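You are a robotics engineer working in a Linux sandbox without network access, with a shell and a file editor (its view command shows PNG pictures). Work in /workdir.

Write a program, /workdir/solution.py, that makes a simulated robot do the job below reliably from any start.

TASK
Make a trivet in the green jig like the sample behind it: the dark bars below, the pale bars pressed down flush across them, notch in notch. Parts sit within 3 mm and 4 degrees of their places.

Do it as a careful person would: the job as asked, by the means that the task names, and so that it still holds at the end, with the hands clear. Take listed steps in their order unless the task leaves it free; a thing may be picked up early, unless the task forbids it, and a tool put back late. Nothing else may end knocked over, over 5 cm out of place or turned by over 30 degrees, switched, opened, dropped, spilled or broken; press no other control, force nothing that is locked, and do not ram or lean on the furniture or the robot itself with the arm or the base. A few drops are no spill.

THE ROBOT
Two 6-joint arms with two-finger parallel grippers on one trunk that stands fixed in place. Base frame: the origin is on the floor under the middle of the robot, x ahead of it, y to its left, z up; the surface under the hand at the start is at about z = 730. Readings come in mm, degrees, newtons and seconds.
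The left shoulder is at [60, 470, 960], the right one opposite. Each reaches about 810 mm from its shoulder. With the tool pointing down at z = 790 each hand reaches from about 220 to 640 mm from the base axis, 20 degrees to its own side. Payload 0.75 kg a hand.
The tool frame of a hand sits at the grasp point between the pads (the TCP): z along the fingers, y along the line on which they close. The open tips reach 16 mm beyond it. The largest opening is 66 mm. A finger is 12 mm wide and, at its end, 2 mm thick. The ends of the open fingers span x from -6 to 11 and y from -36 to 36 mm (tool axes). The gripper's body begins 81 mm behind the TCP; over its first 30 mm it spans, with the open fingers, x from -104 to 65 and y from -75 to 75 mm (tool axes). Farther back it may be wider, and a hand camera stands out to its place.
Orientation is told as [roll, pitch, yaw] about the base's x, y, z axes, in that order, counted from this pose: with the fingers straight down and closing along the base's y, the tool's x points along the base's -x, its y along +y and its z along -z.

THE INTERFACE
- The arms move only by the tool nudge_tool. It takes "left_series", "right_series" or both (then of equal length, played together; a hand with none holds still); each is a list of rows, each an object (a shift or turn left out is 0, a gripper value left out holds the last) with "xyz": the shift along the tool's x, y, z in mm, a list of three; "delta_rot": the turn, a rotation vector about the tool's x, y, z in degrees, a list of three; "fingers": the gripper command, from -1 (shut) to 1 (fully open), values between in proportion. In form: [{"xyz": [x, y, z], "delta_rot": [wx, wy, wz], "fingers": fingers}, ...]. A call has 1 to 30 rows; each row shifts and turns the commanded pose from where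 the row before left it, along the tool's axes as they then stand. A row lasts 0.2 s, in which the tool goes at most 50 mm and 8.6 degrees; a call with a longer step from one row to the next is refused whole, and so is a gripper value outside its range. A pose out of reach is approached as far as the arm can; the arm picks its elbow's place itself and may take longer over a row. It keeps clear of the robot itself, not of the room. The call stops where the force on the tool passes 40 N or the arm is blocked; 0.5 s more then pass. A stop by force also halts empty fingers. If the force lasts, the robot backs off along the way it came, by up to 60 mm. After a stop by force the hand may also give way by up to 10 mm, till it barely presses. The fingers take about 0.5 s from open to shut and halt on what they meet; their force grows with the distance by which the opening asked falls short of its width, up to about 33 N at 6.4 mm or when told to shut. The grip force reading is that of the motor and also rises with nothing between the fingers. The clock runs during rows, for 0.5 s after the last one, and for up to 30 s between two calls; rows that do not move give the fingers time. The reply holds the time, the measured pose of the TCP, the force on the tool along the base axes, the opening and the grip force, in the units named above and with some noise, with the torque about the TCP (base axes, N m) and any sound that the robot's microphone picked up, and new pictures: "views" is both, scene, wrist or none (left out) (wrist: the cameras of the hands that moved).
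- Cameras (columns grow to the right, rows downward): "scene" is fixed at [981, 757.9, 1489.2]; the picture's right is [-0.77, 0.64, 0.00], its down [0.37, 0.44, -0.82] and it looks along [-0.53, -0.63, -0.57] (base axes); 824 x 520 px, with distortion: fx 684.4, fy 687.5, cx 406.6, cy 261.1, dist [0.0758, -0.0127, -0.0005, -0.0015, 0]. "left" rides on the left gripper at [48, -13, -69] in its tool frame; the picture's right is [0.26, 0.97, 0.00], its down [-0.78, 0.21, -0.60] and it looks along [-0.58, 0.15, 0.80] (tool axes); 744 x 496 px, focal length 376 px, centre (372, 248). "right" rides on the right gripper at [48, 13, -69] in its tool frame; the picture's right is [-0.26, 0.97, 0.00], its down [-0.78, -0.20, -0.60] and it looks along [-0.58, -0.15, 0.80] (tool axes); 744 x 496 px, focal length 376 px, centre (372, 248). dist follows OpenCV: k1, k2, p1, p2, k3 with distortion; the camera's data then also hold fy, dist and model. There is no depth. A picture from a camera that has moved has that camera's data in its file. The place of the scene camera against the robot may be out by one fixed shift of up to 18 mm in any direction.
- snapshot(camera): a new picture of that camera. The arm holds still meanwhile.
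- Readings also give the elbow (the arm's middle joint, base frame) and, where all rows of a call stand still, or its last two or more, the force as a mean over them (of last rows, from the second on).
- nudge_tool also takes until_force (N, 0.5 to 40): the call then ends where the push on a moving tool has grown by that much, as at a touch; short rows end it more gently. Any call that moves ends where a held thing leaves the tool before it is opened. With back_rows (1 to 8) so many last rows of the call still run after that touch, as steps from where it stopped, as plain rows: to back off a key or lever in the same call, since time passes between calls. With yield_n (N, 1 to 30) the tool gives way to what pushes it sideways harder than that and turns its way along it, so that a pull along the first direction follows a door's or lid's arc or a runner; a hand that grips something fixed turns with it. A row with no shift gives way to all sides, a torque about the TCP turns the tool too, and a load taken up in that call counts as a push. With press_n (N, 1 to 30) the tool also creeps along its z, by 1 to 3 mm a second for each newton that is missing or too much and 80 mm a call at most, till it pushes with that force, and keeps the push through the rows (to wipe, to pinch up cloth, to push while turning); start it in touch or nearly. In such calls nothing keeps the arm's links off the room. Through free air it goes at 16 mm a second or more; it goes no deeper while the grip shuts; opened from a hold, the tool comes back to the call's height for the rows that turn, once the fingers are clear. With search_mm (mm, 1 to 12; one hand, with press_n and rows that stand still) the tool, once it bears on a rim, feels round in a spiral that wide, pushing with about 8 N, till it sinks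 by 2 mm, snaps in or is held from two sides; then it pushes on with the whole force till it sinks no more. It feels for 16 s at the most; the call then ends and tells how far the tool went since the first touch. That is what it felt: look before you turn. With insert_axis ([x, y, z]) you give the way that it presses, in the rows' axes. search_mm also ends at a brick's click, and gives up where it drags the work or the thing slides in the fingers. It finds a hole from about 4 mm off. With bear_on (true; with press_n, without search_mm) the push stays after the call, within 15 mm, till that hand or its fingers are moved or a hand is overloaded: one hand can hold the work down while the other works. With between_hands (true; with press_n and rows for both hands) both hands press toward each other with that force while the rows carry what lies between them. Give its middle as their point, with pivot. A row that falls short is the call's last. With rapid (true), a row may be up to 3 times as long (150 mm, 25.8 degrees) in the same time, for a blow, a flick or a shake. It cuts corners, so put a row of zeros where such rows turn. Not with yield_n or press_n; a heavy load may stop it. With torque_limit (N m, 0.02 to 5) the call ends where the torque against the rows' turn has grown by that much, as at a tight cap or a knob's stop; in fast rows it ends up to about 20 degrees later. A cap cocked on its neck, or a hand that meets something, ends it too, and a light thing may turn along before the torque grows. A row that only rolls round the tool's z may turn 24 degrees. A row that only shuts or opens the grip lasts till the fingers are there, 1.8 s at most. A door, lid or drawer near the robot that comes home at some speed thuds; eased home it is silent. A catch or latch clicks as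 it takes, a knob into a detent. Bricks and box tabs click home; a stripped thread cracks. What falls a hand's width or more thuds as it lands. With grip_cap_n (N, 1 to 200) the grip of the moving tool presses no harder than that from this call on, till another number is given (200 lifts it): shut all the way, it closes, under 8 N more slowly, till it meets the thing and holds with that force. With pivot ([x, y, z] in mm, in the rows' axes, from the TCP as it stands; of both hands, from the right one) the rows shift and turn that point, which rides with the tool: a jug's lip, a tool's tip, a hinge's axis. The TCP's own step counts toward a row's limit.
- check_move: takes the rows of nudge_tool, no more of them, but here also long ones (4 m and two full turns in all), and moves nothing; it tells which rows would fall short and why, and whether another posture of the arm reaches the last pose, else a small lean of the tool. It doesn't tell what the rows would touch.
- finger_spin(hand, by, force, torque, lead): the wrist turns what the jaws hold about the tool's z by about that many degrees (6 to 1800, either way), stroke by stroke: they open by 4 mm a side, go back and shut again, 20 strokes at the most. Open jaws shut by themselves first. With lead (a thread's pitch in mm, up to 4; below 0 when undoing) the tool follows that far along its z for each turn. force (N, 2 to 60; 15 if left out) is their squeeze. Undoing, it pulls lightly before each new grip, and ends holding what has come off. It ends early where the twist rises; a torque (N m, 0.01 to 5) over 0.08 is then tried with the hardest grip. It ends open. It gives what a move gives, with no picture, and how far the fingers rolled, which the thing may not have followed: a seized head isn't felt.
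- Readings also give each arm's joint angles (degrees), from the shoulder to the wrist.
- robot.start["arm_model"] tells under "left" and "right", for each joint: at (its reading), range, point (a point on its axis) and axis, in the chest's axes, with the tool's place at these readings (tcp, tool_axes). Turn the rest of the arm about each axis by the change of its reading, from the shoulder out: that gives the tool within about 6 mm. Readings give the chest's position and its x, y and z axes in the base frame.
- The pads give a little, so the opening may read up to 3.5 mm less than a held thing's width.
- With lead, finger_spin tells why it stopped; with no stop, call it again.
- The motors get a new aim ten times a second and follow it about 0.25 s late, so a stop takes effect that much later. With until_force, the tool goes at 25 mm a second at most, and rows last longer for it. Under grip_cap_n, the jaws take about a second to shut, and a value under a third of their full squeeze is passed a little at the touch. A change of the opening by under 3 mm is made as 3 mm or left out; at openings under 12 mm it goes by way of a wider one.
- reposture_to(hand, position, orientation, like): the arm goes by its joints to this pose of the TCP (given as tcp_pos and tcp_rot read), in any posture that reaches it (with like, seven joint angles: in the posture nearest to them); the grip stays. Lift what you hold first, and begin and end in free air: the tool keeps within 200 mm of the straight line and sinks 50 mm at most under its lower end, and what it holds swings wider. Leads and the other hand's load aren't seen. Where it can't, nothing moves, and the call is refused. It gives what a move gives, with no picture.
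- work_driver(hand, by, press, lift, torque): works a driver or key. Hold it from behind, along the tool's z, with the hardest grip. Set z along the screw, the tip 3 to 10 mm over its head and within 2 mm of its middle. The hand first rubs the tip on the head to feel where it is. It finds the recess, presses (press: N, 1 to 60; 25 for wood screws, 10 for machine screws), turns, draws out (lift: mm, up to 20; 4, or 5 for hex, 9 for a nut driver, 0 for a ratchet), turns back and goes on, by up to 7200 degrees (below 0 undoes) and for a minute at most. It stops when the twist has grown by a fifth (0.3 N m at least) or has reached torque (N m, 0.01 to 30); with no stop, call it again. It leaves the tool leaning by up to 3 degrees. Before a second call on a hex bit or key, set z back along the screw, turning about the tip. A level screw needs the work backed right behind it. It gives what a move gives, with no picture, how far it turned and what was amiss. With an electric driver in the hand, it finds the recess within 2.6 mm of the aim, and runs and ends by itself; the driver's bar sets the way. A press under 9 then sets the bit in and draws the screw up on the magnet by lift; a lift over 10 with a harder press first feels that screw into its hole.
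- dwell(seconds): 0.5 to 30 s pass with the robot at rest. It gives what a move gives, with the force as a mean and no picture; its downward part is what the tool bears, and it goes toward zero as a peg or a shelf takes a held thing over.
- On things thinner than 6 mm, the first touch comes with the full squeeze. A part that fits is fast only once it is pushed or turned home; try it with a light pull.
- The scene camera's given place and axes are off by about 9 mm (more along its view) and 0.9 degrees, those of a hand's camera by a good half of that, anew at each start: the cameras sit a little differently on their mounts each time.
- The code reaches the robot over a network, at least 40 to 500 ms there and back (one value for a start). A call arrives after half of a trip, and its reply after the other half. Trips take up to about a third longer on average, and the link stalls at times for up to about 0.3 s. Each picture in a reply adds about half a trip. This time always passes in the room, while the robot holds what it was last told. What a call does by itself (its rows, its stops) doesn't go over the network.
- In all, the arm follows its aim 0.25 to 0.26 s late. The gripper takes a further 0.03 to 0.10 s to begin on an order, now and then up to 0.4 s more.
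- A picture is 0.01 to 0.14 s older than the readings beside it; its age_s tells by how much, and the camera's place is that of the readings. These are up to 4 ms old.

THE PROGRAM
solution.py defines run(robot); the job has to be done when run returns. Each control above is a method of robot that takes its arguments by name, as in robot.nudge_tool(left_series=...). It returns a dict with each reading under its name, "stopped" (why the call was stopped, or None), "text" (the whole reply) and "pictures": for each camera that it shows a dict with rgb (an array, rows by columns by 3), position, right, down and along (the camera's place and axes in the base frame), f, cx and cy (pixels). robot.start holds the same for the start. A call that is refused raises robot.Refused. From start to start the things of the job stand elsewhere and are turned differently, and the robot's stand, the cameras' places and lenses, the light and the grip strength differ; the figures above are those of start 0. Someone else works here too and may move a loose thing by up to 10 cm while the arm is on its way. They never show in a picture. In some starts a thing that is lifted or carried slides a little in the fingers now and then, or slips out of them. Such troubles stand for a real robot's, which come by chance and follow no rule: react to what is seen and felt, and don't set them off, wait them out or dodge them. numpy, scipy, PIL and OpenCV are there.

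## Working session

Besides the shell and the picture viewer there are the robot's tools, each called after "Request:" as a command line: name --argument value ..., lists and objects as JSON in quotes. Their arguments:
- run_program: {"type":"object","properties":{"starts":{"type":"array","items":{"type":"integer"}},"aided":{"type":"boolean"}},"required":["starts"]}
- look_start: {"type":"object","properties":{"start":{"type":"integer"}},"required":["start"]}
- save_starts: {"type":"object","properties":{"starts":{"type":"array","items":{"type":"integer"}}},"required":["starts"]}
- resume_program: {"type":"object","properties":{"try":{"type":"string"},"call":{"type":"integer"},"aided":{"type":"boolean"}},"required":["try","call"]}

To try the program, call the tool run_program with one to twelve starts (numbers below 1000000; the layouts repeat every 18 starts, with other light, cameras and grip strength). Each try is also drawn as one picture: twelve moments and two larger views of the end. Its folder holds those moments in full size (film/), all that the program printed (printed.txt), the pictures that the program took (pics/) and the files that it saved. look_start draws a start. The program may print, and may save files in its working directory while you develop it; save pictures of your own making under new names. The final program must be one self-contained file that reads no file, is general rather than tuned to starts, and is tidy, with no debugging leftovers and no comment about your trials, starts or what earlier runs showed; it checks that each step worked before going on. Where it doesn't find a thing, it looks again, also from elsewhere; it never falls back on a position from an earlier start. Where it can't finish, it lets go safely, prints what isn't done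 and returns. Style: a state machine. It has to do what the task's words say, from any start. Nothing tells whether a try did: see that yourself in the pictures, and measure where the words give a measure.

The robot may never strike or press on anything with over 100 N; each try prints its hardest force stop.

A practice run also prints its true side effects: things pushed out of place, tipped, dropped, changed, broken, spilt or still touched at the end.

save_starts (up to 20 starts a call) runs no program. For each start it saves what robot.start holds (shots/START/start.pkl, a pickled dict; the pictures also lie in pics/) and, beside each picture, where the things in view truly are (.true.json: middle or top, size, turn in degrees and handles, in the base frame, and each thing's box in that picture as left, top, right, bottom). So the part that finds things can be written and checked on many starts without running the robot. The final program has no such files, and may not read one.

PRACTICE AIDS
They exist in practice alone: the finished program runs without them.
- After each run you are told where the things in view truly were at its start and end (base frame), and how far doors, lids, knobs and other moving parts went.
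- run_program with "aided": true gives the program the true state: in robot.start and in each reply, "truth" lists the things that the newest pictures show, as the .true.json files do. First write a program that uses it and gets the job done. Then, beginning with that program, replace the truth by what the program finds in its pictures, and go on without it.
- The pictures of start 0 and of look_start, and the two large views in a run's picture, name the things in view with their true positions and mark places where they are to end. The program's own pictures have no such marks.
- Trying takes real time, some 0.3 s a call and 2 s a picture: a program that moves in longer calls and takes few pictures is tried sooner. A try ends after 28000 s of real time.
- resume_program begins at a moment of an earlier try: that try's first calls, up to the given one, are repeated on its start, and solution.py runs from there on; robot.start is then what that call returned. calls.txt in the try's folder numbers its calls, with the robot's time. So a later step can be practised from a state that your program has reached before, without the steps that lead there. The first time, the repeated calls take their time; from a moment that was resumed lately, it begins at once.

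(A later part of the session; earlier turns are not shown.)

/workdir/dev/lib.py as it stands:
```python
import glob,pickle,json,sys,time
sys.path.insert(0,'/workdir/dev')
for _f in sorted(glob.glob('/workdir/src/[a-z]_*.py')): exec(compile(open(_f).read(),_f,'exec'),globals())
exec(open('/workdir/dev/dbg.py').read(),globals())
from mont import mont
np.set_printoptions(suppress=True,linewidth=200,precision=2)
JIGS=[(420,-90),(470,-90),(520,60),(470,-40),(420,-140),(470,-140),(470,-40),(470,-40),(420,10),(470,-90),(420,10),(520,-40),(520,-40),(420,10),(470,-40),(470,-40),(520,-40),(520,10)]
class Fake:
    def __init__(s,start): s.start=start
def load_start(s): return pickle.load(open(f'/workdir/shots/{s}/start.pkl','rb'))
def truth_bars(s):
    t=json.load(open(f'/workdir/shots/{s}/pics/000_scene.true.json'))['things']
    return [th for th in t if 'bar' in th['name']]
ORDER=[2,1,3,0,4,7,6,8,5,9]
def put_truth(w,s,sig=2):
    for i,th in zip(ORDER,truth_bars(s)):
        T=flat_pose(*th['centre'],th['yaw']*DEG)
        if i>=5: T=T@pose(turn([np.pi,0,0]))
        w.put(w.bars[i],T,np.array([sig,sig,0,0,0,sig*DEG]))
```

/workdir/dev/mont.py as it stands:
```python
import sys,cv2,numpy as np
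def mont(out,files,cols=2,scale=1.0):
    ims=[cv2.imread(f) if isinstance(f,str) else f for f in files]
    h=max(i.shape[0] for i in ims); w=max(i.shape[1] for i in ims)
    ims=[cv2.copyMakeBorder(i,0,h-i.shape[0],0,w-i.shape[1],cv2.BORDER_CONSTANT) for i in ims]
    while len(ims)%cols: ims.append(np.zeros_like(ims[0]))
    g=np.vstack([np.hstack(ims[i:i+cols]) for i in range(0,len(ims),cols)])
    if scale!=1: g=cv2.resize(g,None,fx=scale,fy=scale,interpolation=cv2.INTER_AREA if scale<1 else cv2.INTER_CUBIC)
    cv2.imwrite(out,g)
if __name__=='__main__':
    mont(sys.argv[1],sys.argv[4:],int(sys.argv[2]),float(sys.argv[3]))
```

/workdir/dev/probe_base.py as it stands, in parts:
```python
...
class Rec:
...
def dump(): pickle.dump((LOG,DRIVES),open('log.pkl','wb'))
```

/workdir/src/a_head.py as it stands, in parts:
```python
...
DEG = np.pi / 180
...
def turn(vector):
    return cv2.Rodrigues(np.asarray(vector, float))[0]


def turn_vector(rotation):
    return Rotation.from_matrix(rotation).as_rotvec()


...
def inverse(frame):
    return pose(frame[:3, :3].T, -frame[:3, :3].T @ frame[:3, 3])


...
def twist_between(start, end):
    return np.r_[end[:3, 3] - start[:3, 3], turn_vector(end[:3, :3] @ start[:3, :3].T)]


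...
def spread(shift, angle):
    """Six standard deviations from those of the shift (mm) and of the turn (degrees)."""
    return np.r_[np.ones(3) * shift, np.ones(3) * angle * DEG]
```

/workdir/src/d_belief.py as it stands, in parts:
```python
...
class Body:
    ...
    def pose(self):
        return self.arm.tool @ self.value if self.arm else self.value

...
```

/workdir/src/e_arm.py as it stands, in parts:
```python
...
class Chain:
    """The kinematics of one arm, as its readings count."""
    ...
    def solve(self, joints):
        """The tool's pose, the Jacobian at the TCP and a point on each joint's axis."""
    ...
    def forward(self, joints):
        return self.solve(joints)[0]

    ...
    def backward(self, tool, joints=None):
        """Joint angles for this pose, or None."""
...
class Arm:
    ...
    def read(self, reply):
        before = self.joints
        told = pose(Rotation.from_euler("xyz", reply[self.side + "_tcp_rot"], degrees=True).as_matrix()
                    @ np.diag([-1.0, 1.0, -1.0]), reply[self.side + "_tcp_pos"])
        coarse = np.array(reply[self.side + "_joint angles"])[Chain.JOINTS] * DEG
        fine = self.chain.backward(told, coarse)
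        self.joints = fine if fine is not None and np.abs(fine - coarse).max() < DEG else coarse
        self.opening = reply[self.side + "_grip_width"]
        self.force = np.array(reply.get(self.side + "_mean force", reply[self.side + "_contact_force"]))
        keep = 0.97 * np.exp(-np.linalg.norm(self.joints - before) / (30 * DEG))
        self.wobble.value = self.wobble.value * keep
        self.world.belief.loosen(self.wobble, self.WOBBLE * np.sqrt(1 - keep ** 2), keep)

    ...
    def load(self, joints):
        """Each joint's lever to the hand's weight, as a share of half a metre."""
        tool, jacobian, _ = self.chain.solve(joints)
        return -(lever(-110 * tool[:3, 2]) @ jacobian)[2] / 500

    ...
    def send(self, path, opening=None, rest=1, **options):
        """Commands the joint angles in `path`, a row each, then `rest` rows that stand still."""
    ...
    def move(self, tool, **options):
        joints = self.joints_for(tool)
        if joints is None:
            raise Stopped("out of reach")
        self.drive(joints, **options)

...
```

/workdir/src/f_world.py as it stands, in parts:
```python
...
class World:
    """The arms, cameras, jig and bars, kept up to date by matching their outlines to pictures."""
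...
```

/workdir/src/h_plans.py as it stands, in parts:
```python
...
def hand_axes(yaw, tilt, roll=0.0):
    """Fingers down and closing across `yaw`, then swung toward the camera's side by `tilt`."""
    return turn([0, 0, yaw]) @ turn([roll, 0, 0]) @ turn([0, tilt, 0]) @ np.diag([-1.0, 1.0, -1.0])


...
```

```bash
cd /workdir; head -c 13000 runs/004_start8/printed.txt; cat > /tmp/a.py <<'E'
from lib import *
LOG,D=pickle.load(open('runs/004_start8/log.pkl','rb'))
print(LOG[-1][2]['text'][:900]); print(LOG[-1][1])
E
dev/py /tmp/a.py
```

```text
left 0 [ 317.   41. 1013.] jig:356/381 left:151/179 p124:76/76 p190:73/75 p218:85/87 [414.5    1.02 742.  ]
left 1 [433.  87. 934.] d124:71/80 jig:387/444 left:198/207 p124:32/41 p190:98/102 p218:52/58 [415.88   1.69 742.  ]
left 2 [ 452.  199. 1005.] d190:88/107 d190:108/108 d218:121/122 jig:49/68 left:176/181 [415.85   2.68 742.  ]
left 3 [273. 221. 980.] d124:76/78 d124:59/78 d190:28/28 d190:84/96 d218:53/53 jig:283/302 left:75/189 p124:46/46 [415.9    2.49 742.  ]
right 0 [ 313.  -39. 1019.] d124:35/66 d190:72/78 d190:41/46 d218:68/70 jig:346/380 p124:6/8 p190:92/97 p190:35/35 p218:92/98 right:160/165 [417.6    4.62 742.  ]
right 1 [428. -73. 932.] d124:10/13 d190:92/117 d190:18/30 d218:55/100 jig:347/443 p124:58/80 p190:73/74 p190:59/61 p218:67/70 right:190/193 [418.24   5.14 742.  ]
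right 2 [ 461. -200.  992.] jig:66/71 p190:103/111 p190:70/100 p218:113/116 right:174/177 [420.08   7.22 742.  ]
right 3 [ 286. -206.  981.] d124:4/6 d124:22/46 jig:265/306 p124:96/96 p124:55/68 p190:102/102 p190:12/14 p218:21/25 right:147/192 [420.45   8.   742.  ]
dark 124 mm bar True [238.8  172.99 739.  ] [0.87 0.78]
dark 190 mm bar True [460.74 275.72 739.  ] [0.98 0.84]
dark 218 mm bar True [462.32 210.3  739.  ] [0.93 0.83]
dark 190 mm bar True [526.99 152.47 739.  ] [0.87 0.88]
dark 124 mm bar True [304.35 232.67 739.  ] [0.92 0.85]
pale 124 mm bar True [ 249.53 -102.7   739.  ] [0.83 0.77]
pale 190 mm bar True [ 547.56 -139.51  739.  ] [0.85 0.9 ]
pale 218 mm bar True [ 496.35 -190.69  739.  ] [0.89 0.85]
pale 190 mm bar True [ 450.15 -266.46  739.  ] [0.95 0.84]
pale 124 mm bar True [ 272.67 -252.88  739.  ] [0.93 0.85]
no dark 124 mm bar 0
no dark 124 mm bar 0
dark 190 mm bar 1 (15, -19, 1, 0)
  look 9 high d124:105/112 d124:42/53 d190:127/131 d190:117/129 d218:136/136 jig:43/62 left:166/166 [-0.9 -0.5  0.3] [ 0.23 -0.16 -0.11]
  e [2.3, -1.6, -0.1]
  look 10 low d124:63/64 d190:61/68 d190:118/179 d218:163/181 jig:2/13 left:151/151 [0.1 0.3 0.9] [ 0.23 -0.15 -0.01]
  e [1.2, -0.2, 0.9]
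  e 4 [-0.2, -0.3, 0.4]
  e 0 [-1.1, 0.5, -0.6]
  look 11 down d190:9/9 d190:123/216 d218:111/127 left:144/159 [-0.1  0.1  0.3] [ 0.15 -0.03  0.04]
  grip 13.2 32.8 [ 1.2  -0.3   0.26]
  H [22.7   0.26 18.14] [ 0.97 -0.    0.25]
  look 12 held d124:36/37 d190:88/98 d190:100/113 d218:118/118 jig:18/24 left:79/79 [ 0.3 -0.6  0.3] [ 0.08 -0.07 -0.04]
  H [21.54  0.6  19.36] [0.96 0.01 0.27] [ 0.   -1.    0.01] [0.54 0.12 0.66 0.48 0.48 0.21] 13.2
  look 13 over d190:84/133 jig:48/54 left:93/95 p124:12/28 p190:50/60 p218:55/70 [-0.1 -1.  -0.1] [0.02 0.03 0.06]
  e [[1.0, 1.1, -3.8], [1.0, 1.8, -4.0]]
  look 14 near d190:82/135 jig:62/67 left:93/93 p124:8/25 p190:39/60 p218:27/40 [-0.3  0.  -0.3] [ 0.01 -0.05 -0.02]
  e [[2.3, 0.4, 0.4], [2.3, 0.4, 4.6]] [ 0.57 -0.69  0.  ]
  e [[1.5, -1.5, -2.6], [1.5, -1.1, -0.3]]
  look 15 close d190:75/135 jig:81/85 left:95/95 p124:3/11 p190:8/9 p218:3/3 [-0.2  0.1 -0. ] [-0.01  0.01 -0.01]
  e [[-1.8, 2.1, -5.2], [-1.8, 2.8, -4.7]] [ 0.2  -0.12 -0.38] [21.06  0.67 19.96]
  e [[-0.9, 1.1, -2.8], [-1.0, 2.0, -1.6]]
  e 6 [[0.3, -0.8, 7.1], [0.3, -0.2, 8.6]] [-6.8 13.1  2.7]
  e 1 [[0.5, -0.5, 4.2], [0.5, -0.3, 5.7]] [-6.7 12.2  3.8]
  e -2 [[1.0, -0.5, -1.1], [1.0, -0.8, 0.4]] [-3.9  8.   3.4]
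  look 16 seated d190:14/135 jig:92/100 left:79/95 [ 0.1 -0.1  0.1] [-0.02 -0.02 -0.02]
  e [[1.1, -0.6, -1.0], [1.1, -0.9, 0.7]] [21.11  0.65 19.88]
  look 17 after d190:96/140 jig:198/251 left:203/206 p124:70/110 p190:4/4 p190:44/53 p218:82/98 [ 0.2 -0.2  0.2] [-0.08  0.04 -0.03]
  off [ 0.14 -0.44 -0.04  0.24 -0.11  0.01]
dark 218 mm bar 2 (15, 19, 0, 1)
  look 18 high d124:90/97 d124:50/105 d190:86/88 d218:126/142 jig:102/103 left:181/181 [-0.6 -0.2 -0.2] [ 0.15 -0.06 -0.06]
  e [1.2, -0.9, 3.8]
  look 19 low d124:60/60 d190:104/106 d218:136/193 jig:20/69 left:171/172 [ 0.1  0.1 -0.1] [ 0.08 -0.03 -0.04]
  e [-0.8, 1.4, -0.1]
  e 4 [1.4, -0.6, 0.8]
  e 0 [0.1, -1.0, 0.3]
  look 20 down d190:120/134 d218:111/229 jig:0/49 left:166/166 [0.2 0.5 1.1] [ 0.12 -0.03  0.07]
  grip 13.2 32.7 [ 0.84 -1.61  0.27]
  H [20.92 -1.98 19.75] [-0.96 -0.01 -0.27]
  look 21 held d124:27/30 d124:9/9 d190:86/89 d218:81/131 jig:72/93 left:91/91 [-0.5 -0.4 -0.1] [ 0.03 -0.03 -0.16]
  H [20.6   0.47 20.07] [-0.96 -0.01 -0.28] [-0.01  1.   -0.  ] [0.54 0.16 0.74 0.47 0.74 0.23] 13.2
  look 22 over d190:41/49 d218:105/142 jig:100/113 left:71/74 p124:14/15 p190:23/36 p218:24/26 [-0.1 -0.1 -0.5] [-0.1  -0.01  0.03]
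  e [[0.8, 3.1, -1.5], [0.8, 2.5, -1.9]]
  look 23 near d190:53/62 d218:107/139 jig:92/98 left:65/67 p124:9/10 p190:8/9 p218:5/5 [-0.3  0.1 -0.4] [ 0.03 -0.    0.02]
  e [[1.5, 0.1, 1.5], [1.6, -0.9, -3.9]] [ 0.59 -0.09 -0.58]
  e [[1.1, 0.9, 2.2], [1.1, -0.4, -1.4]]
  look 24 close d190:58/68 d218:103/134 jig:59/63 left:63/75 p124:1/1 [ 0.1 -0.1  0. ] [-0.02 -0.02 -0.01]
  e [[0.7, 0.3, 1.8], [0.7, 0.6, 0.2]] [-0.04 -0.16  0.22] [21.03  0.25 19.35]
  e [[-0.5, -1.3, 1.2], [-0.5, 0.0, -0.4]]
  e 6 [[1.3, -2.3, 7.7], [1.3, -0.6, 5.7]] [-7.5 11.   2.4]
  e 1 [[-0.4, -0.6, 0.9], [-0.4, 0.8, 0.1]] [-4.2  8.1  1.6]
  e -2 [[0.2, -1.2, 0.6], [0.2, 0.2, -0.2]] [-10.   15.2   6.3]
  look 25 seated d190:58/60 d218:35/138 jig:43/55 left:43/78 [-0.1 -0.1  0.1] [-0.02  0.03  0.04]
  e [[0.1, -1.1, 0.9], [0.1, 0.1, -0.1]] [21.08  0.23 19.27]
  look 26 after d124:0/5 d190:72/79 d218:84/147 jig:210/252 left:199/204 p124:56/87 p190:35/43 p218:41/48 [ 0.1 -0.   0.1] [-0.07 -0.01 -0.03]
  off [ 0.14 -0.3  -0.67  0.36 -0.42  0.07]
dark 190 mm bar 3 (0, 19, 0, 1)
  look 27 high d124:29/39 d124:61/76 d190:123/131 d190:25/32 d218:64/72 jig:267/339 left:168/170 [-0.3 -0.7 -0.2] [0.05 0.01 0.13]
  e [-0.6, -0.1, -0.4]
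  look 28 low d124:33/46 d124:34/34 d190:76/156 d218:9/9 jig:244/273 left:173/179 [-0.8  0.3  0.1] [-0.02 -0.16  0.1 ]
  e [-0.3, 0.4, 1.1]
  e 4 [2.1, -2.3, 0.6]
  e 0 [-1.6, 0.4, -3.0]
  look 29 down d124:7/8 d190:65/179 jig:72/119 left:160/178 [-0.  -0.   0.1] [ 0.   -0.03  0.02]
  grip 13.2 33.0 [-0.18  0.3  -0.4 ]
  H [24.47  0.8   8.49] [-1.   -0.    0.01]
  look 30 held d124:22/33 d190:70/104 d218:23/24 jig:158/208 left:89/90 [ 0.2 -0.2 -0.1] [0.03 0.05 0.04]
  H [22.82  0.46  9.49] [-1.   -0.01  0.  ] [-0.01  1.   -0.03] [0.28 0.13 0.74 0.61 0.91 0.17] 13.2
  look 31 over d190:42/104 d190:66/71 d218:75/82 jig:71/76 left:55/67 [-0.  -0.1 -0.2] [-0.   -0.   -0.01]
  e [[2.0, 0.9, -3.8], [2.0, 2.0, -2.7]]
  look 32 near d190:36/104 d190:55/62 d218:76/81 jig:59/66 left:59/61 [ 0.   0.2 -0.2] [0.04 0.02 0.  ]
  e [[0.1, 0.3, 2.6], [0.2, 0.2, -2.0]] [ 0.51 -0.6  -0.38]
  e [[0.3, 0.0, 5.9], [0.3, -1.2, 1.9]]
  look 33 close d190:25/105 d190:41/41 d218:64/84 jig:49/55 left:59/65 [ 0.1 -0.4  0.1] [ 0.01  0.01 -0.01]
  e [[1.5, -0.5, 1.5], [1.5, -0.0, -0.6]] [ 0.28 -0.61  0.05] [22.62  0.54 10.16]
  e [[-1.8, 1.7, -1.6], [-1.8, 2.1, -2.7]]
  e 6 [[0.8, -1.1, 8.1], [0.8, -1.0, 6.1]] [-8.3  9.5  2.3]
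  e 1 [[0.6, -1.3, 5.6], [0.6, -0.8, 3.9]] [-6.4  8.   5.6]
  e -2 [[0.7, -1.4, 5.3], [0.7, -0.9, 3.6]] [-9.7 13.8 10.9]
  look 34 seated d190:14/106 d190:32/32 d218:62/76 jig:49/57 left:44/62 [-0.5 -0.   0.3] [ 0.02 -0.01 -0.04]
  e [[0.2, -1.5, 5.4], [0.2, -0.9, 3.9]] [22.61  0.54 10.17]
  look 35 after d124:15/34 d190:88/143 d190:69/75 d218:80/99 jig:165/204 left:148/169 p124:36/45 [ 0.1 -0.1 -0.4] [0.01 0.06 0.06]
  off [ 0.08 -0.2  -0.77  0.32 -0.26  0.06]
dark 124 mm bar 4 (15, -19, 1, 0)
  look 36 high d124:74/78 d124:50/106 d190:10/10 d190:6/7 d218:11/21 jig:125/129 left:117/178 p124:27/29 [-0.1  0.8 -0.2] [0.14 0.05 0.09]
  e [1.2, 0.5, 2.4]
  look 37 low d124:91/110 d124:70/138 d190:3/3 jig:62/74 left:137/187 [0.  0.2 0.1] [0.06 0.07 0.02]
  e [1.0, -2.9, 0.1]
Traceback (most recent call last):
  File "solution.py", line 1032, in run
    n+=1; print(b.name,lane,c[1:5]); pick(w,a,b,c[5]); place(w,a,b,lane,c[4],(6,1,-2) if mat==DARK else (14,8,2,-2,-10,-20)); break
                                     ~~~~^^^^^^^^^^^^
  File "solution.py", line 990, in pick
    a.hover(goal(),FINGERTIP,h,False,pace=10); print('  e',h,err(a,goal(),FINGERTIP,h))
    ~~~~~~~^^^^^^^^^^^^^^^^^^^^^^^^^^^^^^^^^^
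  File "solution.py", line 636, in hover
    self.drive(joints, still | (np.abs(joints - self.joints) < 0.025 * DEG), **options)
    ~~~~~~~~~~^^^^^^^^^^^^^^^^^^^^^^^^^^^^^^^^^^^^^^^^^^^^^^^^^^^^^^^^^^^^^^^^^^^^^^^^^
  File "solution.py", line 606, in drive
    self.send(self.path_to(np.where(still, start + self.lag.mean(0), joints + lag), pace), **options)
    ~~~~~~~~~^^^^^^^^^^^^^^^^^^^^^^^^^^^^^^^^^^^^^^^^^^^^^^^^^^^^^^^^^^^^^^^^^^^^^^^^^^^^^^^^^^^^^^^^
  File "solution.py", line 580, in send
    raise Stopped(reply["stopped"] or "out of reach")
<run_path>.Stopped: out of reach
clock: 221.5
left_tcp_pos: [241.7, 143.3, 769.5]
left_tcp_rot: [2.2, 12.7, -88.1]
left_contact_force: [-2.8, 5.4, 2.5]
left_moment: [0.07, 0.0, 0.03]
left_grip_width: 30.0
left_finger_force: 0.1
left_joint angles: [64.7, 31.4, 0.0, 105.9, -8.7, 53.8, -17.9]
left_elbow: [149.0, 283.0, 1185.0]
left hand out of reach, approached as far as the arm can: row 1 (row 1: the arm would meet the robot's body; short by 8.0 mm and 1.0 degrees)
right_tcp_pos: [289.8, -443.0, 962.1]
right_tcp_rot: [-0.6, 0.4, 17.4]
right_contact_force: [0.1, -0.9, -0.3]
right_moment: [0.02, 0.0, 0.0]
right_grip_width: 66.1
right_finger_force: 0.0
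right_joint angles: [7.3, -20.8, 0.0, 130.2, -0.7, 70.9, -9.9]
right_elbow: [10.0, -476.0, 1262.0]
left joints allow a turn about the tool's z of: [130.0, 0.0]
chest position: [-0.0, 0.1, 960.1]
chest axes: [[1.0, 0.0, 0.0], [0.0, 1.0, 0.0], [0.0, 0.0, 1.0]]
{'left_series': [{'xyz': [-0.4468054783896491, 0.26718800298289125, 8.199164960031794], 'delta_rot': [0.3239420068504244, 0.8830413033513541, -0.19270309007820718]}, {'xyz': [-0.41681360866442674, 0.23165755145328149, 8.2646185972377], 'delta_rot': [0.3227007121974055, 0.8833069854261936, -0.19121834182529787]}, {'xyz': [0, 0, 0]}]}
```

```bash
cd /workdir; cat > /tmp/a.py <<'E'
from lib import *
LOG,D=pickle.load(open('runs/004_start8/log.pkl','rb'))
pa=None
for side,st,tg,still,aim,end,learn in D:
    if side!='left': continue
    da=(aim-pa) if pa is not None else aim*0; pa=aim
    print(' | '.join(f"{(end-st)[j]/DEG:6.2f} {(aim-end)[j]/DEG:5.2f}{'s' if still[j] else ' '}{(end-tg)[j]/DEG:5.2f}" for j in range(6)),'' if learn else 'N')
print(LOG[0][2]['left_tcp_rot'],LOG[0][2]['left_tcp_pos'])
E
dev/py /tmp/a.py
```

```text
-23.50 -0.07 -0.08 | -36.37 -0.29 -1.31 |  47.85  0.10  0.35 |   0.04 -0.33  0.08 | -13.89  0.20 -0.65 | -40.82 -0.08 -0.22 
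 50.68 -0.13  0.31 |  56.69  0.44  0.59 | -82.95 -0.60  0.01 |   1.11  0.63 -0.38 |  32.97  0.58 -0.27 |  28.28 -0.03  0.41 
 -5.81 -0.19 -0.03 |  -4.85 -1.92  1.00 |  25.42  0.76 -0.56 | -21.58  0.31 -0.47 | -36.28 -0.51  0.63 | -141.85 -0.49  0.17 
-21.58 -0.03 -0.17 |   9.43  0.11  0.10 | -29.75  0.59 -0.96 |  29.64  0.07  0.64 |  47.78 -0.31  0.56 | 155.62  0.30 -0.28 
 24.55 -0.03  0.08 | -31.93 -0.91 -0.75 |  55.07  0.03  0.95 | -20.50  0.31 -0.40 | -22.44  0.18 -0.73 | -56.82 -0.55  0.23 
-47.65 -0.11 -0.03 | -29.00 -0.35 -0.79 |  32.64 -0.09  0.43 |  10.07 -0.44  0.87 | -22.32  0.33 -0.40 |  14.10  0.22 -0.09 
 25.41  0.10 -0.07 |  40.39  0.78 -0.02 | -19.82 -0.39  0.04 | -15.69 -0.02 -0.28 | -30.27 -0.18  0.33 | -123.01 -0.31 -0.14 
 -0.16 -0.21  0.11 |   7.67  0.47  0.30 |   3.42  0.64 -0.55 |  -6.20 -0.08 -0.07 | -13.83 -0.25  0.17 |   7.67  0.14  0.11 
 -0.15 -0.12 -0.05 |   1.63  0.63 -0.07 |  -0.58 -0.04 -0.12 |   0.40  0.14  0.00 |   0.00 -0.00s 0.00 |  -0.61 -0.21 -0.18 
  0.05  0.05 -0.00 |   2.86  0.68 -0.07 |  -1.28 -0.04 -0.03 |   0.34 -0.33s 0.34 |   0.12 -0.12s 0.12 |  -0.20  0.19s-0.20 
  0.03 -0.21  0.07 |   0.79  0.66 -0.00 |  -0.24 -0.21  0.16 |  -0.23  0.25s-0.23 |   0.03 -0.03s 0.03 |   0.22 -0.24s 0.22 
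 -0.16 -0.03 -0.16 |  -7.76 -1.61  0.97 |  -0.95  0.29 -0.46 |   5.36 -0.29  0.43 |   9.16 -0.18  0.38 |  -6.27  0.33 -0.60 
 29.23  0.13 -0.02 |  32.13  0.21  0.06 | -64.24 -0.33  0.49 |  -0.25  0.47 -0.56 |  35.38  0.20 -0.27 |  18.24  0.11  0.37 
 -0.00  0.18 -0.05 |   0.01 -1.41  0.07 |   4.56  1.06 -0.61 |  -1.05  0.38 -0.51 |  -6.65 -0.71  0.47 |   1.91  0.24  0.02 
  0.03  0.02s 0.03 |   2.64 -0.34  0.57 |  -1.42  0.81 -0.75 |   0.29  0.78 -0.28 |  -0.64 -0.62  0.05 |   0.24 -0.14s 0.24 
  0.07  0.16  0.01 |   0.06 -1.90  0.28 |   0.82  0.87  0.31 |   0.08  0.44s 0.08 |  -0.01 -0.34s-0.01 |   0.18 -0.07s 0.18 
  0.00 -0.11  0.04 |   0.05 -0.17  0.01 |  -0.18  0.04  0.42 |  -0.11  0.63s-0.11 |  -0.11 -0.24s-0.11 |   0.11 -0.01s 0.11 
 -0.02  0.05s-0.01 |   0.64  0.01 -0.18 |  -0.86  0.15  0.02 |   0.02  0.50s 0.02 |  -0.02 -0.33s-0.02 |  -0.08  0.19s-0.08 N
  0.00  0.03s-0.00 |   0.41  0.32 -0.49 |  -0.23 -0.08  0.25 |  -0.09  0.61s-0.09 |  -0.04 -0.31s-0.04 |  -0.10  0.20s-0.10 N
  0.00  0.18 -0.02 |   0.78 -0.04 -0.13 |  -0.50  0.18 -0.01 |  -0.11  0.63s-0.11 |  -0.14 -0.21s-0.14 |  -0.06  0.16s-0.06 N
 -0.01 -0.09 -0.01 |  -5.02 -2.72  0.90 |  -2.91  0.93 -0.76 |   1.06  0.59  0.11 |   8.51 -0.82  0.74 |  -2.74  0.31 -0.36 N
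-23.23 -0.13  0.03 | -32.73 -1.64 -0.18 |  57.90  0.62  0.17 |   3.36  0.61  0.08 | -30.83 -0.32 -0.29 | -25.51 -0.52  0.47 
 -0.15 -0.11 -0.00 |   6.28  0.44 -0.54 |   3.95  0.46  0.22 |  -4.50  0.34 -0.03 | -12.97 -0.06 -0.34 |   5.27 -0.33  0.39 
 -0.03  0.05s-0.04 |   1.97  0.45 -0.18 |  -0.36 -0.42  0.43 |  -0.33  0.82s-0.33 |  -0.28  0.28s-0.28 |   0.41 -0.79s 0.41 
  0.05  0.17 -0.03 |   2.85  0.39  0.01 |  -1.77 -0.10 -0.19 |  -0.08  0.57s-0.08 |  -0.02  0.02s-0.02 |   0.27 -0.65s 0.27 
  0.18  0.03  0.14 |   0.66  0.40 -0.01 |  -0.17 -0.12 -0.03 |  -0.23  0.72s-0.23 |  -0.07  0.07s-0.07 |   0.45 -0.83s 0.45 
 -0.13 -0.04 -0.13 |  -7.86 -1.67  0.26 |  -0.58 -0.05 -0.08 |   4.34  0.00  0.65 |   8.24  0.28 -0.11 |  -4.98  0.14 -0.68 
 21.12  0.28 -0.16 |  20.20  0.34 -0.04 | -40.83 -0.39  0.31 |  -3.64  0.07 -0.06 |  26.32  0.16  0.08 |  25.47  0.38 -0.24 
  0.06  0.26 -0.03 |   1.58 -0.07  0.40 |   3.02  0.80 -0.45 |  -1.15  0.34 -0.29 |  -6.75 -0.14 -0.01 |   2.39  0.03  0.28 
  0.03 -0.11  0.09 |   1.93 -0.02  0.07 |  -0.95 -0.04 -0.08 |  -0.04  1.09 -0.64 |   0.04 -0.01s 0.04 |   0.13 -0.89  0.71 
 -0.20  0.03 -0.12 |   0.07  0.16 -0.17 |   0.02 -0.20  0.14 |   0.75  0.78  0.12 |  -0.03  0.06s-0.03 |  -0.98 -0.39 -0.28 
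  0.15  0.23  0.06 |   0.28  0.26 -0.15 |   0.02 -0.42  0.26 |  -0.05  0.53s-0.05 |  -0.33  0.35s-0.33 |  -0.04 -0.22s-0.04 
 -0.01 -0.09  0.06 |   1.11 -0.01  0.22 |  -0.98  0.16 -0.50 |  -0.30  0.79s-0.30 |   0.15 -0.13s 0.15 |   0.01 -0.27s 0.01 N
  0.10  0.19  0.06 |   0.66  0.13  0.09 |  -0.09  0.26s-0.06 |  -0.08  0.56s-0.08 |   0.13 -0.10s 0.13 |   0.19 -0.45s 0.19 N
 -0.02 -0.03  0.01 |   0.20  0.43 -0.21 |  -0.34 -0.31 -0.03 |   0.04  0.45s 0.04 |   0.13 -0.10s 0.13 |  -0.08 -0.18s-0.08 N
 -0.04  0.01 -0.04 |  -6.07 -2.24  0.54 |  -1.73 -0.20 -0.14 |   1.59  0.62  0.20 |   7.95  0.11  0.08 |  -3.03 -0.12 -0.35 N
-23.14 -0.17  0.14 |  -0.49 -1.49 -0.21 |  -3.76  0.24 -0.58 |  15.56  0.47  0.35 |  11.37 -0.09  0.29 | -30.92 -0.25 -0.23 
 -0.32 -0.13 -0.00 |   3.95  0.08  0.22 |   5.69  1.29 -0.36 |   0.20  0.09s 0.20 | -10.67 -0.73  0.47 |  -0.23  0.09s-0.23 
 -0.16 -0.03 -0.09 |   1.28  0.47 -0.32 |  -0.74 -0.20  0.41 |   0.24  0.05s 0.24 |  -0.21 -0.19s-0.21 |  -0.26  0.12s-0.26 
  0.02  0.06s 0.01 |   2.83  0.17  0.20 |  -2.22  0.45 -0.53 |   0.21  0.09s 0.21 |  -0.14 -0.26s-0.14 |  -0.06 -0.07s-0.06 
 -0.03 -0.11  0.05 |   0.48  0.09  0.14 |   0.65  0.86  0.36 |   0.04  0.25s 0.04 |  -0.32 -0.07s-0.32 |  -0.03 -0.10s-0.03 
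  0.24 -0.01  0.24 |  -5.44 -2.11  0.46 |  -0.40 -0.26  0.40 |  -0.10  0.08 -0.06 |   6.17  0.33 -0.53 |   0.17 -0.02  0.06 
 16.16  0.26 -0.19 |  -0.59 -2.52  0.55 |  -2.21  0.37 -0.51 |  -1.94  0.23 -0.17 |   4.20 -0.15  0.32 |  18.32  0.38 -0.37 
  0.31  0.13  0.08 |  -0.06 -1.26s-0.03 |   5.19  1.07 -0.06 |  -0.24  0.65s-0.24 |  -7.86 -0.61  0.10 |   0.94 -0.08  0.35 
 -0.05 -0.24  0.10 |   1.36  0.49 -0.76 |  -0.09 -0.52  0.76 |   0.27  0.88 -0.24 |  -1.29  0.12 -0.69 |   0.20 -0.35s 0.20 
 -0.17 -0.06 -0.15 |   1.21  0.11  0.16 |  -1.31  0.13 -0.42 |   0.06  0.48s 0.06 |   0.99 -0.12  0.30 |  -0.72 -0.18 -0.15 
  0.12  0.19  0.02 |   0.00 -2.16  0.05 |   0.95  0.88  0.34 |   0.03  0.51s 0.03 |  -0.52 -0.34  0.09 |   0.14 -0.21s 0.14 
  0.02  0.02s 0.04 |   0.87  0.17 -0.01 |  -1.13  0.04 -0.17 |  -0.12  0.66s-0.12 |  -0.08 -0.09s-0.08 |   0.17 -0.24s 0.17 N
  0.01  0.03s 0.01 |   0.31  0.58 -0.43 |  -0.14 -0.21  0.08 |   0.02  0.52s 0.02 |  -0.04 -0.13s-0.04 |  -0.09  0.02s-0.09 N
 -0.00  0.05s 0.02 |   0.06  0.95 -0.80 |  -0.06 -0.39  0.26 |  -0.00  0.54s-0.00 |  -0.00 -0.17s-0.00 |  -0.00 -0.07s-0.00 N
 -0.01 -0.10 -0.01 |  -6.47 -2.06 -0.09 |  -1.92 -0.10 -0.03 |   0.18  0.68  0.13 |   7.90  0.35 -0.38 |  -0.16 -0.22 -0.01 N
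 11.99  0.16  0.04 | -23.82 -1.47 -0.67 |  42.53  0.12  0.86 |  -5.88  0.73 -0.46 |  -5.33  0.27 -0.57 | 108.67 -0.26  0.34 
 -0.29  0.07 -0.19 |   6.08  0.62 -0.19 |   3.25  0.59 -0.21 |  -0.02  0.81s-0.02 | -11.86 -0.58  0.60 |   1.25  0.00 -0.12 
  0.32  0.13  0.11 |   2.20  0.55  0.01 |  -0.87 -0.21 -0.18 |  -0.17  0.96s-0.17 |  -1.10  0.03 -0.44 |   0.47 -0.67s 0.47 
[0.4, 0.7, 0.0] [426.4, 251.0, 997.3]
```

View /workdir/runs/004_start8/film.png

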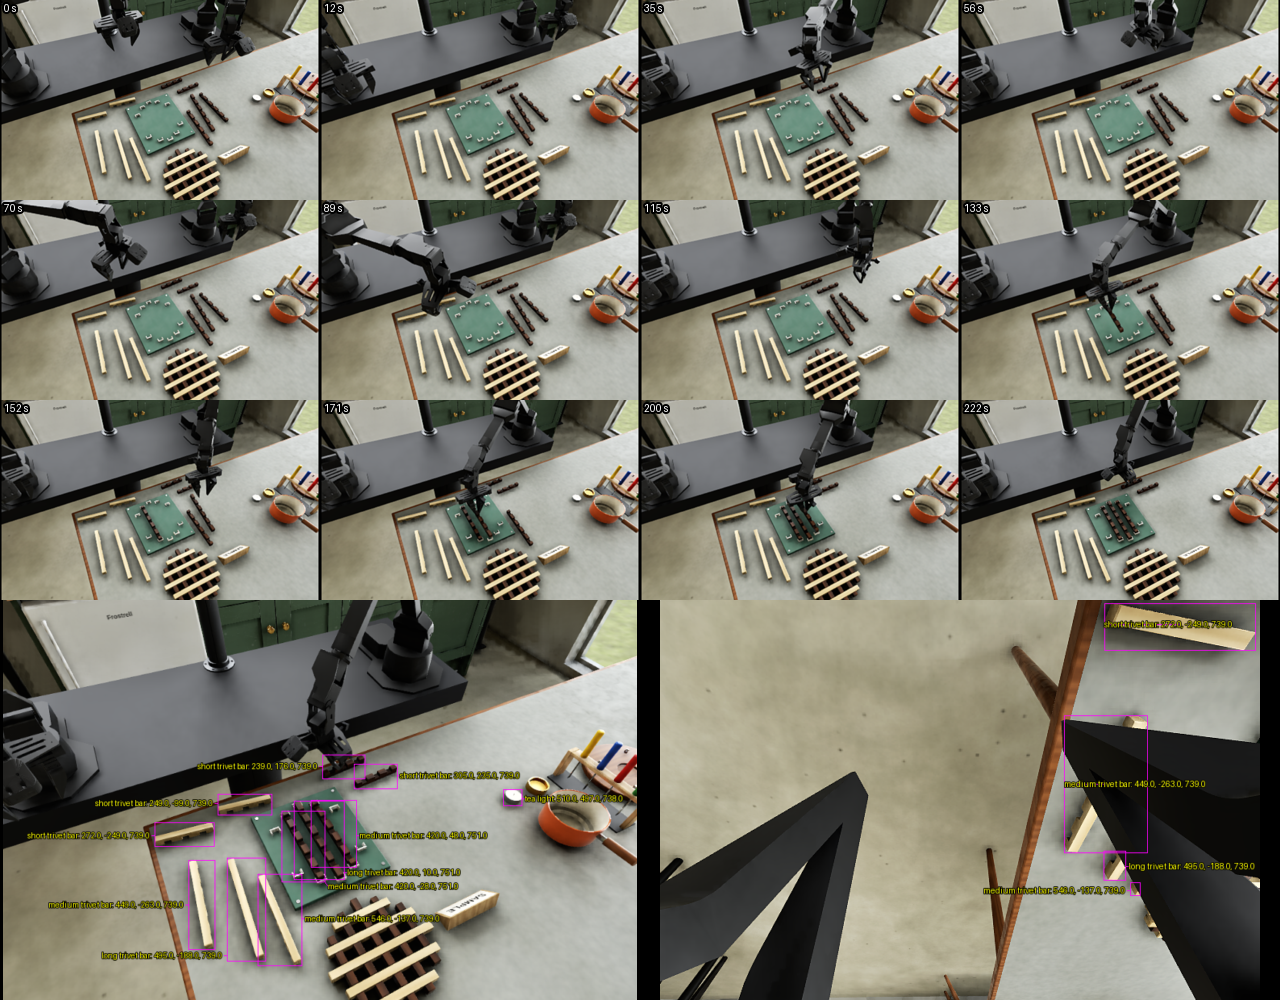

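```bash
cd /workdir; cat > /tmp/a.py <<'E'
from lib import *
LOG,D=pickle.load(open('runs/004_start8/log.pkl','rb'))
w=World(Fake(LOG[0][2])); a=w.arms['left']; C=a.chain.forward(a.aim); q=a.aim.copy(); n=0
for name,k,rep in LOG[1:]:
    if name!='nudge_tool': continue
    w.read(rep)
    if 'left_series' in k:
        for r in k['left_series']:
            C=C@pose(turn(np.array(r.get('delta_rot',[0,0,0]))*DEG),r['xyz']); q=a.chain.backward(C,q)
    raw=np.array(rep['left_joint angles'])[Chain.JOINTS]
    n+=1
    if n<36: print('L' if 'left_series' in k else 'R',rep['clock'],raw,a.joints/DEG-raw,q/DEG-raw,(a.chain.forward(raw*DEG)[:3,3]-rep['left_tcp_pos']).round(1))
E
dev/py /tmp/a.py
```

```text
L 5.7 [  7.4 -21.9 130.8   0.1  69.6 -10. ] [-0.05 -0.07  0.08 -0.02 -0.07 -0.02] [-0.12 -0.36  0.18 -0.35  0.13 -0.1 ] [ 0.1 -0.3  0.1]
R 12.3 [  7.3 -22.1 131.    0.1  69.5 -10. ] [-0.02 -0.    0.09 -0.02 -0.04  0.01] [-0.02 -0.16 -0.02 -0.35  0.23 -0.1 ] [ 0.3 -0.2  0.4]
R 14.9 [  7.3 -22.1 131.1   0.1  69.5 -10. ] [-0.04 -0.03  0.   -0.02 -0.04 -0.01] [-0.02 -0.16 -0.12 -0.35  0.23 -0.1 ] [-0.1 -0.2 -0.1]
L 22.1 [48.3 23.7 63.6  0.9 96.5 13. ] [ 0.06  0.03 -0.07 -0.    0.09 -0.02] [-0.06  0.46 -0.27  0.53  0.21 -0.12] [ 0.4  0.2 -0.1]
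L 24.3 [ 57.9  34.5  48.3   1.2 102.4  18.3] [ 0.03  0.06 -0.15 -0.01  0.03 -0.03] [-0.1   0.5  -0.75  0.62  0.61 -0.06] [ 0.   0.4 -0.2]
L 34.7 [  53.    30.4   69.9  -17.1   71.5 -103.4] [-0.05 -0.02  0.    0.02 -0.07 -0.07] [-0.23 -1.86  0.61  0.14 -0.53 -0.35] [-0.4 -0.1 -0.2]
L 36.5 [  52.1   29.7   73.6  -20.3   66.1 -123.7] [ 0.03  0.01 -0.03 -0.09  0.05  0.11] [-0.16 -1.9   0.74  0.22 -0.47 -0.38] [-0.1 -0.  -0.1]
L 44.8 [ 37.3  34.2  53.4   0.1  99.1 -15.1] [-0.02  0.03  0.   -0.03 -0.04  0.04] [-0.31  0.29  0.06  0.32  0.01  0.15] [-0.3 -0.1  0.3]
L 48.2 [ 30.5  39.1  43.9   9.3 113.9  32.1] [ 0.05  0.04 -0.07 -0.06  0.03 -0.07] [ 0.02  0.15  0.51  0.01 -0.29  0.24] [-0.   0.2  0. ]
L 55.6 [ 54.3   8.2  97.1 -10.5  92.2 -23. ] [0.04 0.04 0.02 0.02 0.03 0.03] [-0.02 -0.84  0.07  0.21  0.18 -0.47] [0.4 0.  0.3]
L 56.6 [ 55.1   7.3  98.8 -11.3  91.6 -24.8] [ 0.   -0.09  0.1   0.04 -0.11  0.02] [-0.03 -1.    0.13  0.36  0.07 -0.53] [ 0.2 -0.   0. ]
L 63.8 [  7.4 -21.7 131.4  -1.2  69.2 -10.7] [ 0.05 -0.09  0.14  0.02 -0.03  0.02] [-0.06 -0.44  0.06 -0.43  0.3   0.24] [0.7 0.2 0.4]
R 70.4 [  7.4 -21.8 131.6  -1.1  69.2 -10.7] [ 0.06 -0.04  0.02 -0.09 -0.06  0.03] [-0.06 -0.34 -0.14 -0.53  0.3   0.24] [-0.1 -0.  -0. ]
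R 72.8 [  7.4 -21.9 131.7  -1.1  69.1 -10.7] [-0.02  0.04 -0.06  0.02  0.06  0.01] [-0.06 -0.24 -0.24 -0.53  0.4   0.24] [-0.1 -0.  -0.1]
R 80.3 [  7.4 -22.  131.7  -1.1  69.1 -10.7] [-0.06  0.02  0.02  0.04  0.01 -0.03] [-0.06 -0.14 -0.24 -0.53  0.4   0.24] [ 0.1 -0.1  0.2]
R 82.0 [  7.4 -22.  131.7  -1.1  69.1 -10.7] [-0.06  0.02  0.02  0.04  0.01 -0.03] [-0.06 -0.14 -0.24 -0.53  0.4   0.24] [ 0.1 -0.1  0.2]
R 89.2 [  7.3 -22.1 131.7  -1.1  69.1 -10.7] [ 0.03  0.03  0.03  0.06 -0.01 -0.05] [ 0.04 -0.04 -0.24 -0.53  0.4   0.24] [0.1 0.3 0.3]
R 92.8 [  7.3 -22.1 131.7  -1.1  69.1 -10.7] [ 0.03  0.02  0.02  0.06  0.01 -0.05] [ 0.04 -0.04 -0.24 -0.53  0.4   0.24] [0.1 0.3 0.2]
R 100.6 [  7.3 -22.2 131.8  -1.1  69.1 -10.7] [ 0.01  0.02 -0.03  0.08 -0.05  0.03] [ 0.04  0.06 -0.34 -0.53  0.4   0.24] [-0.3  0.4 -0. ]
R 101.7 [  7.3 -22.2 131.8  -1.1  69.1 -10.7] [ 0.01  0.02 -0.04  0.08 -0.03  0.03] [ 0.04  0.06 -0.34 -0.53  0.4   0.24] [-0.3  0.4 -0.1]
R 107.8 [  7.3 -22.2 131.8  -1.1  69.  -10.7] [ 0.08 -0.07  0.01 -0.01 -0.01  0.14] [ 0.04  0.06 -0.34 -0.53  0.5   0.24] [ 0.1  0.3 -0.2]
L 114.6 [  27.9   10.4  115.6  -13.6   44.6 -110.5] [ 0.01  0.04 -0.02  0.04  0.   -0.02] [ 0.16  0.73 -0.24 -0.35 -0.2  -0.03] [0.1 0.2 0.2]
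L 116.8 [  32.8   18.1  112.   -16.8   38.6 -133.5] [-0.    0.01 -0.01 -0.    0.12 -0.08] [ 0.09  0.79 -0.4  -0.03 -0.06 -0.39] [ 0.2 -0.3  0.1]
L 119.1 [  32.6   25.7  115.4  -22.8   24.9 -126.1] [ 0.04  0.08  0.   -0.2  -0.01  0.2 ] [-0.18  0.55  0.64 -0.28 -0.26  0.33] [ 0.1 -0.1  0.5]
L 120.4 [  32.5   27.4  114.8  -22.5   24.9 -126.6] [-0.01  0.01  0.02 -0.1  -0.    0.08] [-0.14  0.63 -0.02  0.04 -0.   -0.13] [ 0.  -0.3  0.1]
L 122.0 [  32.6   30.3  113.6  -22.4   25.  -126.5] [-0.06 -0.03 -0.06  0.15  0.01 -0.22] [-0.01  0.65 -0.1  -0.18 -0.1  -0.03] [-0.5 -0.  -0.4]
L 123.0 [  32.6   31.   113.4  -22.6   25.  -126.4] [-0.03  0.06 -0.09  0.11  0.04 -0.1 ] [-0.24  0.72 -0.3   0.36  0.02 -0.33] [-0.3  0.   0.2]
L 124.6 [  32.5   31.2  112.9  -22.3   25.3 -126.8] [ 0.04 -0.04  0.09 -0.11 -0.01  0.08] [-0.14  0.52  0.2   0.06 -0.28  0.07] [ 0.5 -0.1  0. ]
L 126.7 [  32.4   23.4  112.1  -17.1   34.4 -133. ] [-0.02  0.01 -0.06  0.05  0.05  0.  ] [-0.05 -1.6   0.23 -0.24 -0.12  0.34] [-0.2 -0.  -0.2]
L 133.2 [  61.6   55.5   47.8  -17.3   69.9 -114.7] [ 0.01  0.03 -0.   -0.   -0.07 -0.06] [ 0.14  0.25 -0.33  0.46  0.13  0.05] [0.  0.2 0.3]
L 134.9 [  61.6   55.5   52.4  -18.4   63.2 -112.9] [ 0.01  0.04 -0.04  0.04 -0.02  0.05] [ 0.18 -1.37  1.02  0.43 -0.73  0.29] [0.1 0.2 0.2]
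L 136.3 [  61.6   58.2   50.8  -18.    62.7 -112.6] [ 0.04 -0.02  0.14 -0.06 -0.16 -0.01] [ 0.05 -0.36  0.95  0.71 -0.78 -0.15] [0.3 0.1 0.4]
L 137.3 [  61.7   58.2   51.8  -18.    62.6 -112.4] [ 0.01  0.04 -0.04  0.02 -0.07 -0.04] [ 0.17 -1.86  0.84  0.46 -0.4  -0.11] [0.  0.3 0.2]
L 138.6 [  61.7   58.2   51.7  -18.1   62.4 -112.3] [ 0.01  0.09 -0.12  0.    0.03 -0.03] [-0.1  -0.08 -0.07  0.64 -0.21 -0.04] [-0.   0.3  0.3]
L 139.6 [  61.7   58.9   50.8  -18.1   62.4 -112.4] [-0.01  0.03 -0.07  0.02  0.01 -0.01] [ 0.04  0.04  0.08  0.52 -0.32  0.18] [-0.1  0.2 -0.1]
```

```bash
cd /workdir; python3 - <<'E'
p='src/e_arm.py'; s=open(p).read()
a=s.index("        coarse = "); b=s.index("        self.opening = ")
s=s[:a]+'''        coarse = np.array(reply[self.side + "_joint angles"])[Chain.JOINTS] * DEG
        tool, jacobian, _ = self.chain.solve(coarse)
        noise = spread(0.12, 0.07)
        system = np.vstack([jacobian / noise[:, None], np.eye(6) / (0.035 * DEG)])
        step = np.linalg.lstsq(system, np.r_[twist_between(tool, told) / noise, np.zeros(6)], rcond=None)[0]
        self.joints = coarse + np.clip(step, -0.1 * DEG, 0.1 * DEG)
'''+s[b:]
open(p,'w').write(s)
E
cat > dev/p2.py <<'E'
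def rows_to(a,tools):
    rows=[];last=a.chain.forward(a.aim)
    for t in tools:
        st=inverse(last)@t; rows.append({"xyz": st[:3, 3].tolist(), "delta_rot": (turn_vector(st[:3, :3]) / DEG).tolist()}); last=t
    return rows
def run(robot):
    w=World(Rec(robot)); rng=np.random.default_rng(0); R=[]
    for a in w.arms.values():
        sg=1 if a.side=='left' else -1
        a.move(pose(hand_axes(-sg*0.3,0),(290,sg*440,960)))
    a=w.arms['left']
    first=True
    for yaw,tilt in ((90,0),(90,15),(90,30),(-90,0),(-90,-15),(0,0),(180,0),(70,15),(110,15)):
        a.move(pose(hand_axes(yaw*DEG,tilt*DEG),(340,170,860)),opening=30)
        for z in (750,770,800,850):
            xs=np.arange(330,180,-6)
            rep=w.robot.check_move(left_series=rows_to(a,[pose(hand_axes(yaw*DEG,tilt*DEG),(x,170,z)) for x in xs]))
            if first: print(rep.keys(),rep['text'][:1500]); first=False
            print(yaw,tilt,z,rep['text'][:160].replace('\n','/'))
    for side,P,yaw,tilt in (('left',(440,60,820),180,15),('right',(470,-90,820),-90,0)):
        a=w.arms[side]; a.move(pose(hand_axes(yaw*DEG,tilt*DEG),P)); q0=a.aim.copy()
        for n,power in ((1,1),(4,2),(8,3)):
            for k in range(16):
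                t=q0+rng.uniform(-1,1,6)*np.array([1,2.2,1.6,1.6,1.6,1.6])*DEG
                st=a.joints; pa=a.aim
                sh=1-(1-np.arange(1,n+1)/n)**power
                a.send([pa+x*(t-pa) for x in sh]); e1=a.joints
                a.send([],rest=2)
                R.append((side,n,pa,st,t,e1,a.joints))
        a.move(pose(hand_axes(0,0),(290,440 if side=='left' else -440,960)))
    pickle.dump(R,open('r.pkl','wb')); dump()
E
dev/mk dev/p2.py
```

```text
(no output)
```

Request:
run_program --starts '[8]'

```text
start 8: the program ran to its end; ended at 373 s after 251 calls; force stops 0; side effects: none; picture: runs/005_start8/film.png
truly, at the start (base frame, mm): long trivet bar middle [462.0, 212.0, 739.0], turned -7.0 degrees; medium trivet bar middle [527.0, 154.0, 739.0], turned -1.0 degrees; medium trivet bar middle [461.0, 277.0, 739.0], turned 5.0 degrees; short trivet bar middle [239.0, 176.0, 739.0], turned -86.0 degrees; short trivet bar middle [305.0, 235.0, 739.0], turned -87.0 degrees; long trivet bar middle [495.0, -188.0, 739.0], turned -4.0 degrees; medium trivet bar middle [546.0, -137.0, 739.0], turned -1.0 degrees; medium trivet bar middle [449.0, -263.0, 739.0], turned -6.0 degrees; short trivet bar middle [272.0, -249.0, 739.0], turned -97.0 degrees; short trivet bar middle [249.0, -99.0, 739.0], turned -98.0 degrees; tea light middle [510.0, 497.0, 738.0], turned -90.0 degrees; sample sign middle [690.0, 205.0, 750.0], turned -90.0 degrees; burner cup middle [510.0, 575.0, 739.0], turned -90.0 degrees; fondue pot middle [669.0, 535.0, 765.0], turned 0.0 degrees; sample trivet middle [690.0, 10.0, 739.0], turned -90.0 degrees; fondue fork middle [524.0, 660.0, 818.0], turned -90.0 degrees
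truly, at the end (base frame, mm): long trivet bar middle [462.0, 212.0, 739.0], turned -7.0 degrees; medium trivet bar middle [527.0, 154.0, 739.0], turned -1.0 degrees; medium trivet bar middle [461.0, 277.0, 739.0], turned 5.0 degrees; short trivet bar middle [239.0, 176.0, 739.0], turned -86.0 degrees; short trivet bar middle [305.0, 235.0, 739.0], turned -87.0 degrees; long trivet bar middle [495.0, -188.0, 739.0], turned -4.0 degrees; medium trivet bar middle [546.0, -137.0, 739.0], turned -1.0 degrees; medium trivet bar middle [449.0, -263.0, 739.0], turned -6.0 degrees; short trivet bar middle [272.0, -249.0, 739.0], turned -97.0 degrees; short trivet bar middle [249.0, -99.0, 739.0], turned -98.0 degrees; tea light middle [510.0, 497.0, 738.0], turned -90.0 degrees; fondue fork middle [524.0, 660.0, 818.0], turned -90.0 degrees; burner cup middle [510.0, 575.0, 739.0], turned -90.0 degrees; fondue fork middle [568.0, 660.0, 818.0], turned -90.0 degrees; fondue fork middle [612.0, 660.0, 818.0], turned -90.0 degrees; fondue pot middle [669.0, 535.0, 765.0], turned 0.0 degrees
24, 25 (row 21: the arm would meet the robot's body; short by 7.0 mm and 0.0 degrees; no clear posture reaches the l
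-90 -15 800 left hand would fall short: row 22, 23, 24, 25 (row 22: the arm would meet the robot's body; short by 10.0 mm and 0.0 degrees; no clear posture reaches the last
-90 -15 850 every row is in reach
0 0 750 left hand would fall short: row 18, 19, 20, 21, 22, 23, 24, 25 (row 18: the arm would meet the robot's body; short by 8.0 mm and 0.0 degrees; no clear posture r
0 0 770 left hand would fall short: row 23, 24, 25 (row 23: the arm would meet the robot's body; short by 4.0 mm and 0.0 degrees; no clear posture reaches the last pose
0 0 800 left hand would fall short: row 25 (row 25: the arm would meet the robot's body; short by 6.0 mm and 0.0 degrees; no clear posture reaches the last pose from he
0 0 850 every row is in reach
180 0 750 left hand would fall short: row 23, 24, 25 (row 23: the arm would meet the robot's body; short by 3.0 mm and 0.0 degrees; no clear posture reaches the last pose
180 0 770 left hand would fall short: row 23, 24, 25 (row 23: the arm would meet the robot's body; short by 3.0 mm and 0.0 degrees; no clear posture reaches the last pose
180 0 800 left hand would fall short: row 25 (row 25: the arm would meet the robot's body; short by 6.0 mm and 0.0 degrees; no clear posture reaches the last pose from he
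180 0 850 every row is in reach
70 15 750 left hand would fall short: row 16, 17, 18, 19, 20, 21, 22, 23, 24, 25 (row 16: the arm would meet the robot's body; short by 3.0 mm and 0.0 degrees; no clear p
70 15 770 left hand would fall short: row 21, 22, 23, 24, 25 (row 21: the arm would meet the robot's body; short by 7.0 mm and 0.0 degrees; no clear posture reaches the l
70 15 800 left hand would fall short: row 22, 23, 24, 25 (row 22: the arm would meet the robot's body; short by 6.0 mm and 0.0 degrees; no clear posture reaches the last 
70 15 850 every row is in reach
110 15 750 left hand would fall short: row 14, 15, 16, 17, 18, 19, 20, 21, 22, 23, 24, 25 (row 14: the arm would meet the robot's body; short by 7.0 mm and 0.0 degrees; no
110 15 770 left hand would fall short: row 19, 20, 21, 22, 23, 24, 25 (row 19: the arm would meet the robot's body; short by 5.0 mm and 0.0 degrees; no clear posture reach
110 15 800 left hand would fall short: row 20, 21, 22, 23, 24, 25 (row 20: the arm would meet the robot's body; short by 5.0 mm and 0.0 degrees; no clear posture reaches t
110 15 850 every row is in reach
```

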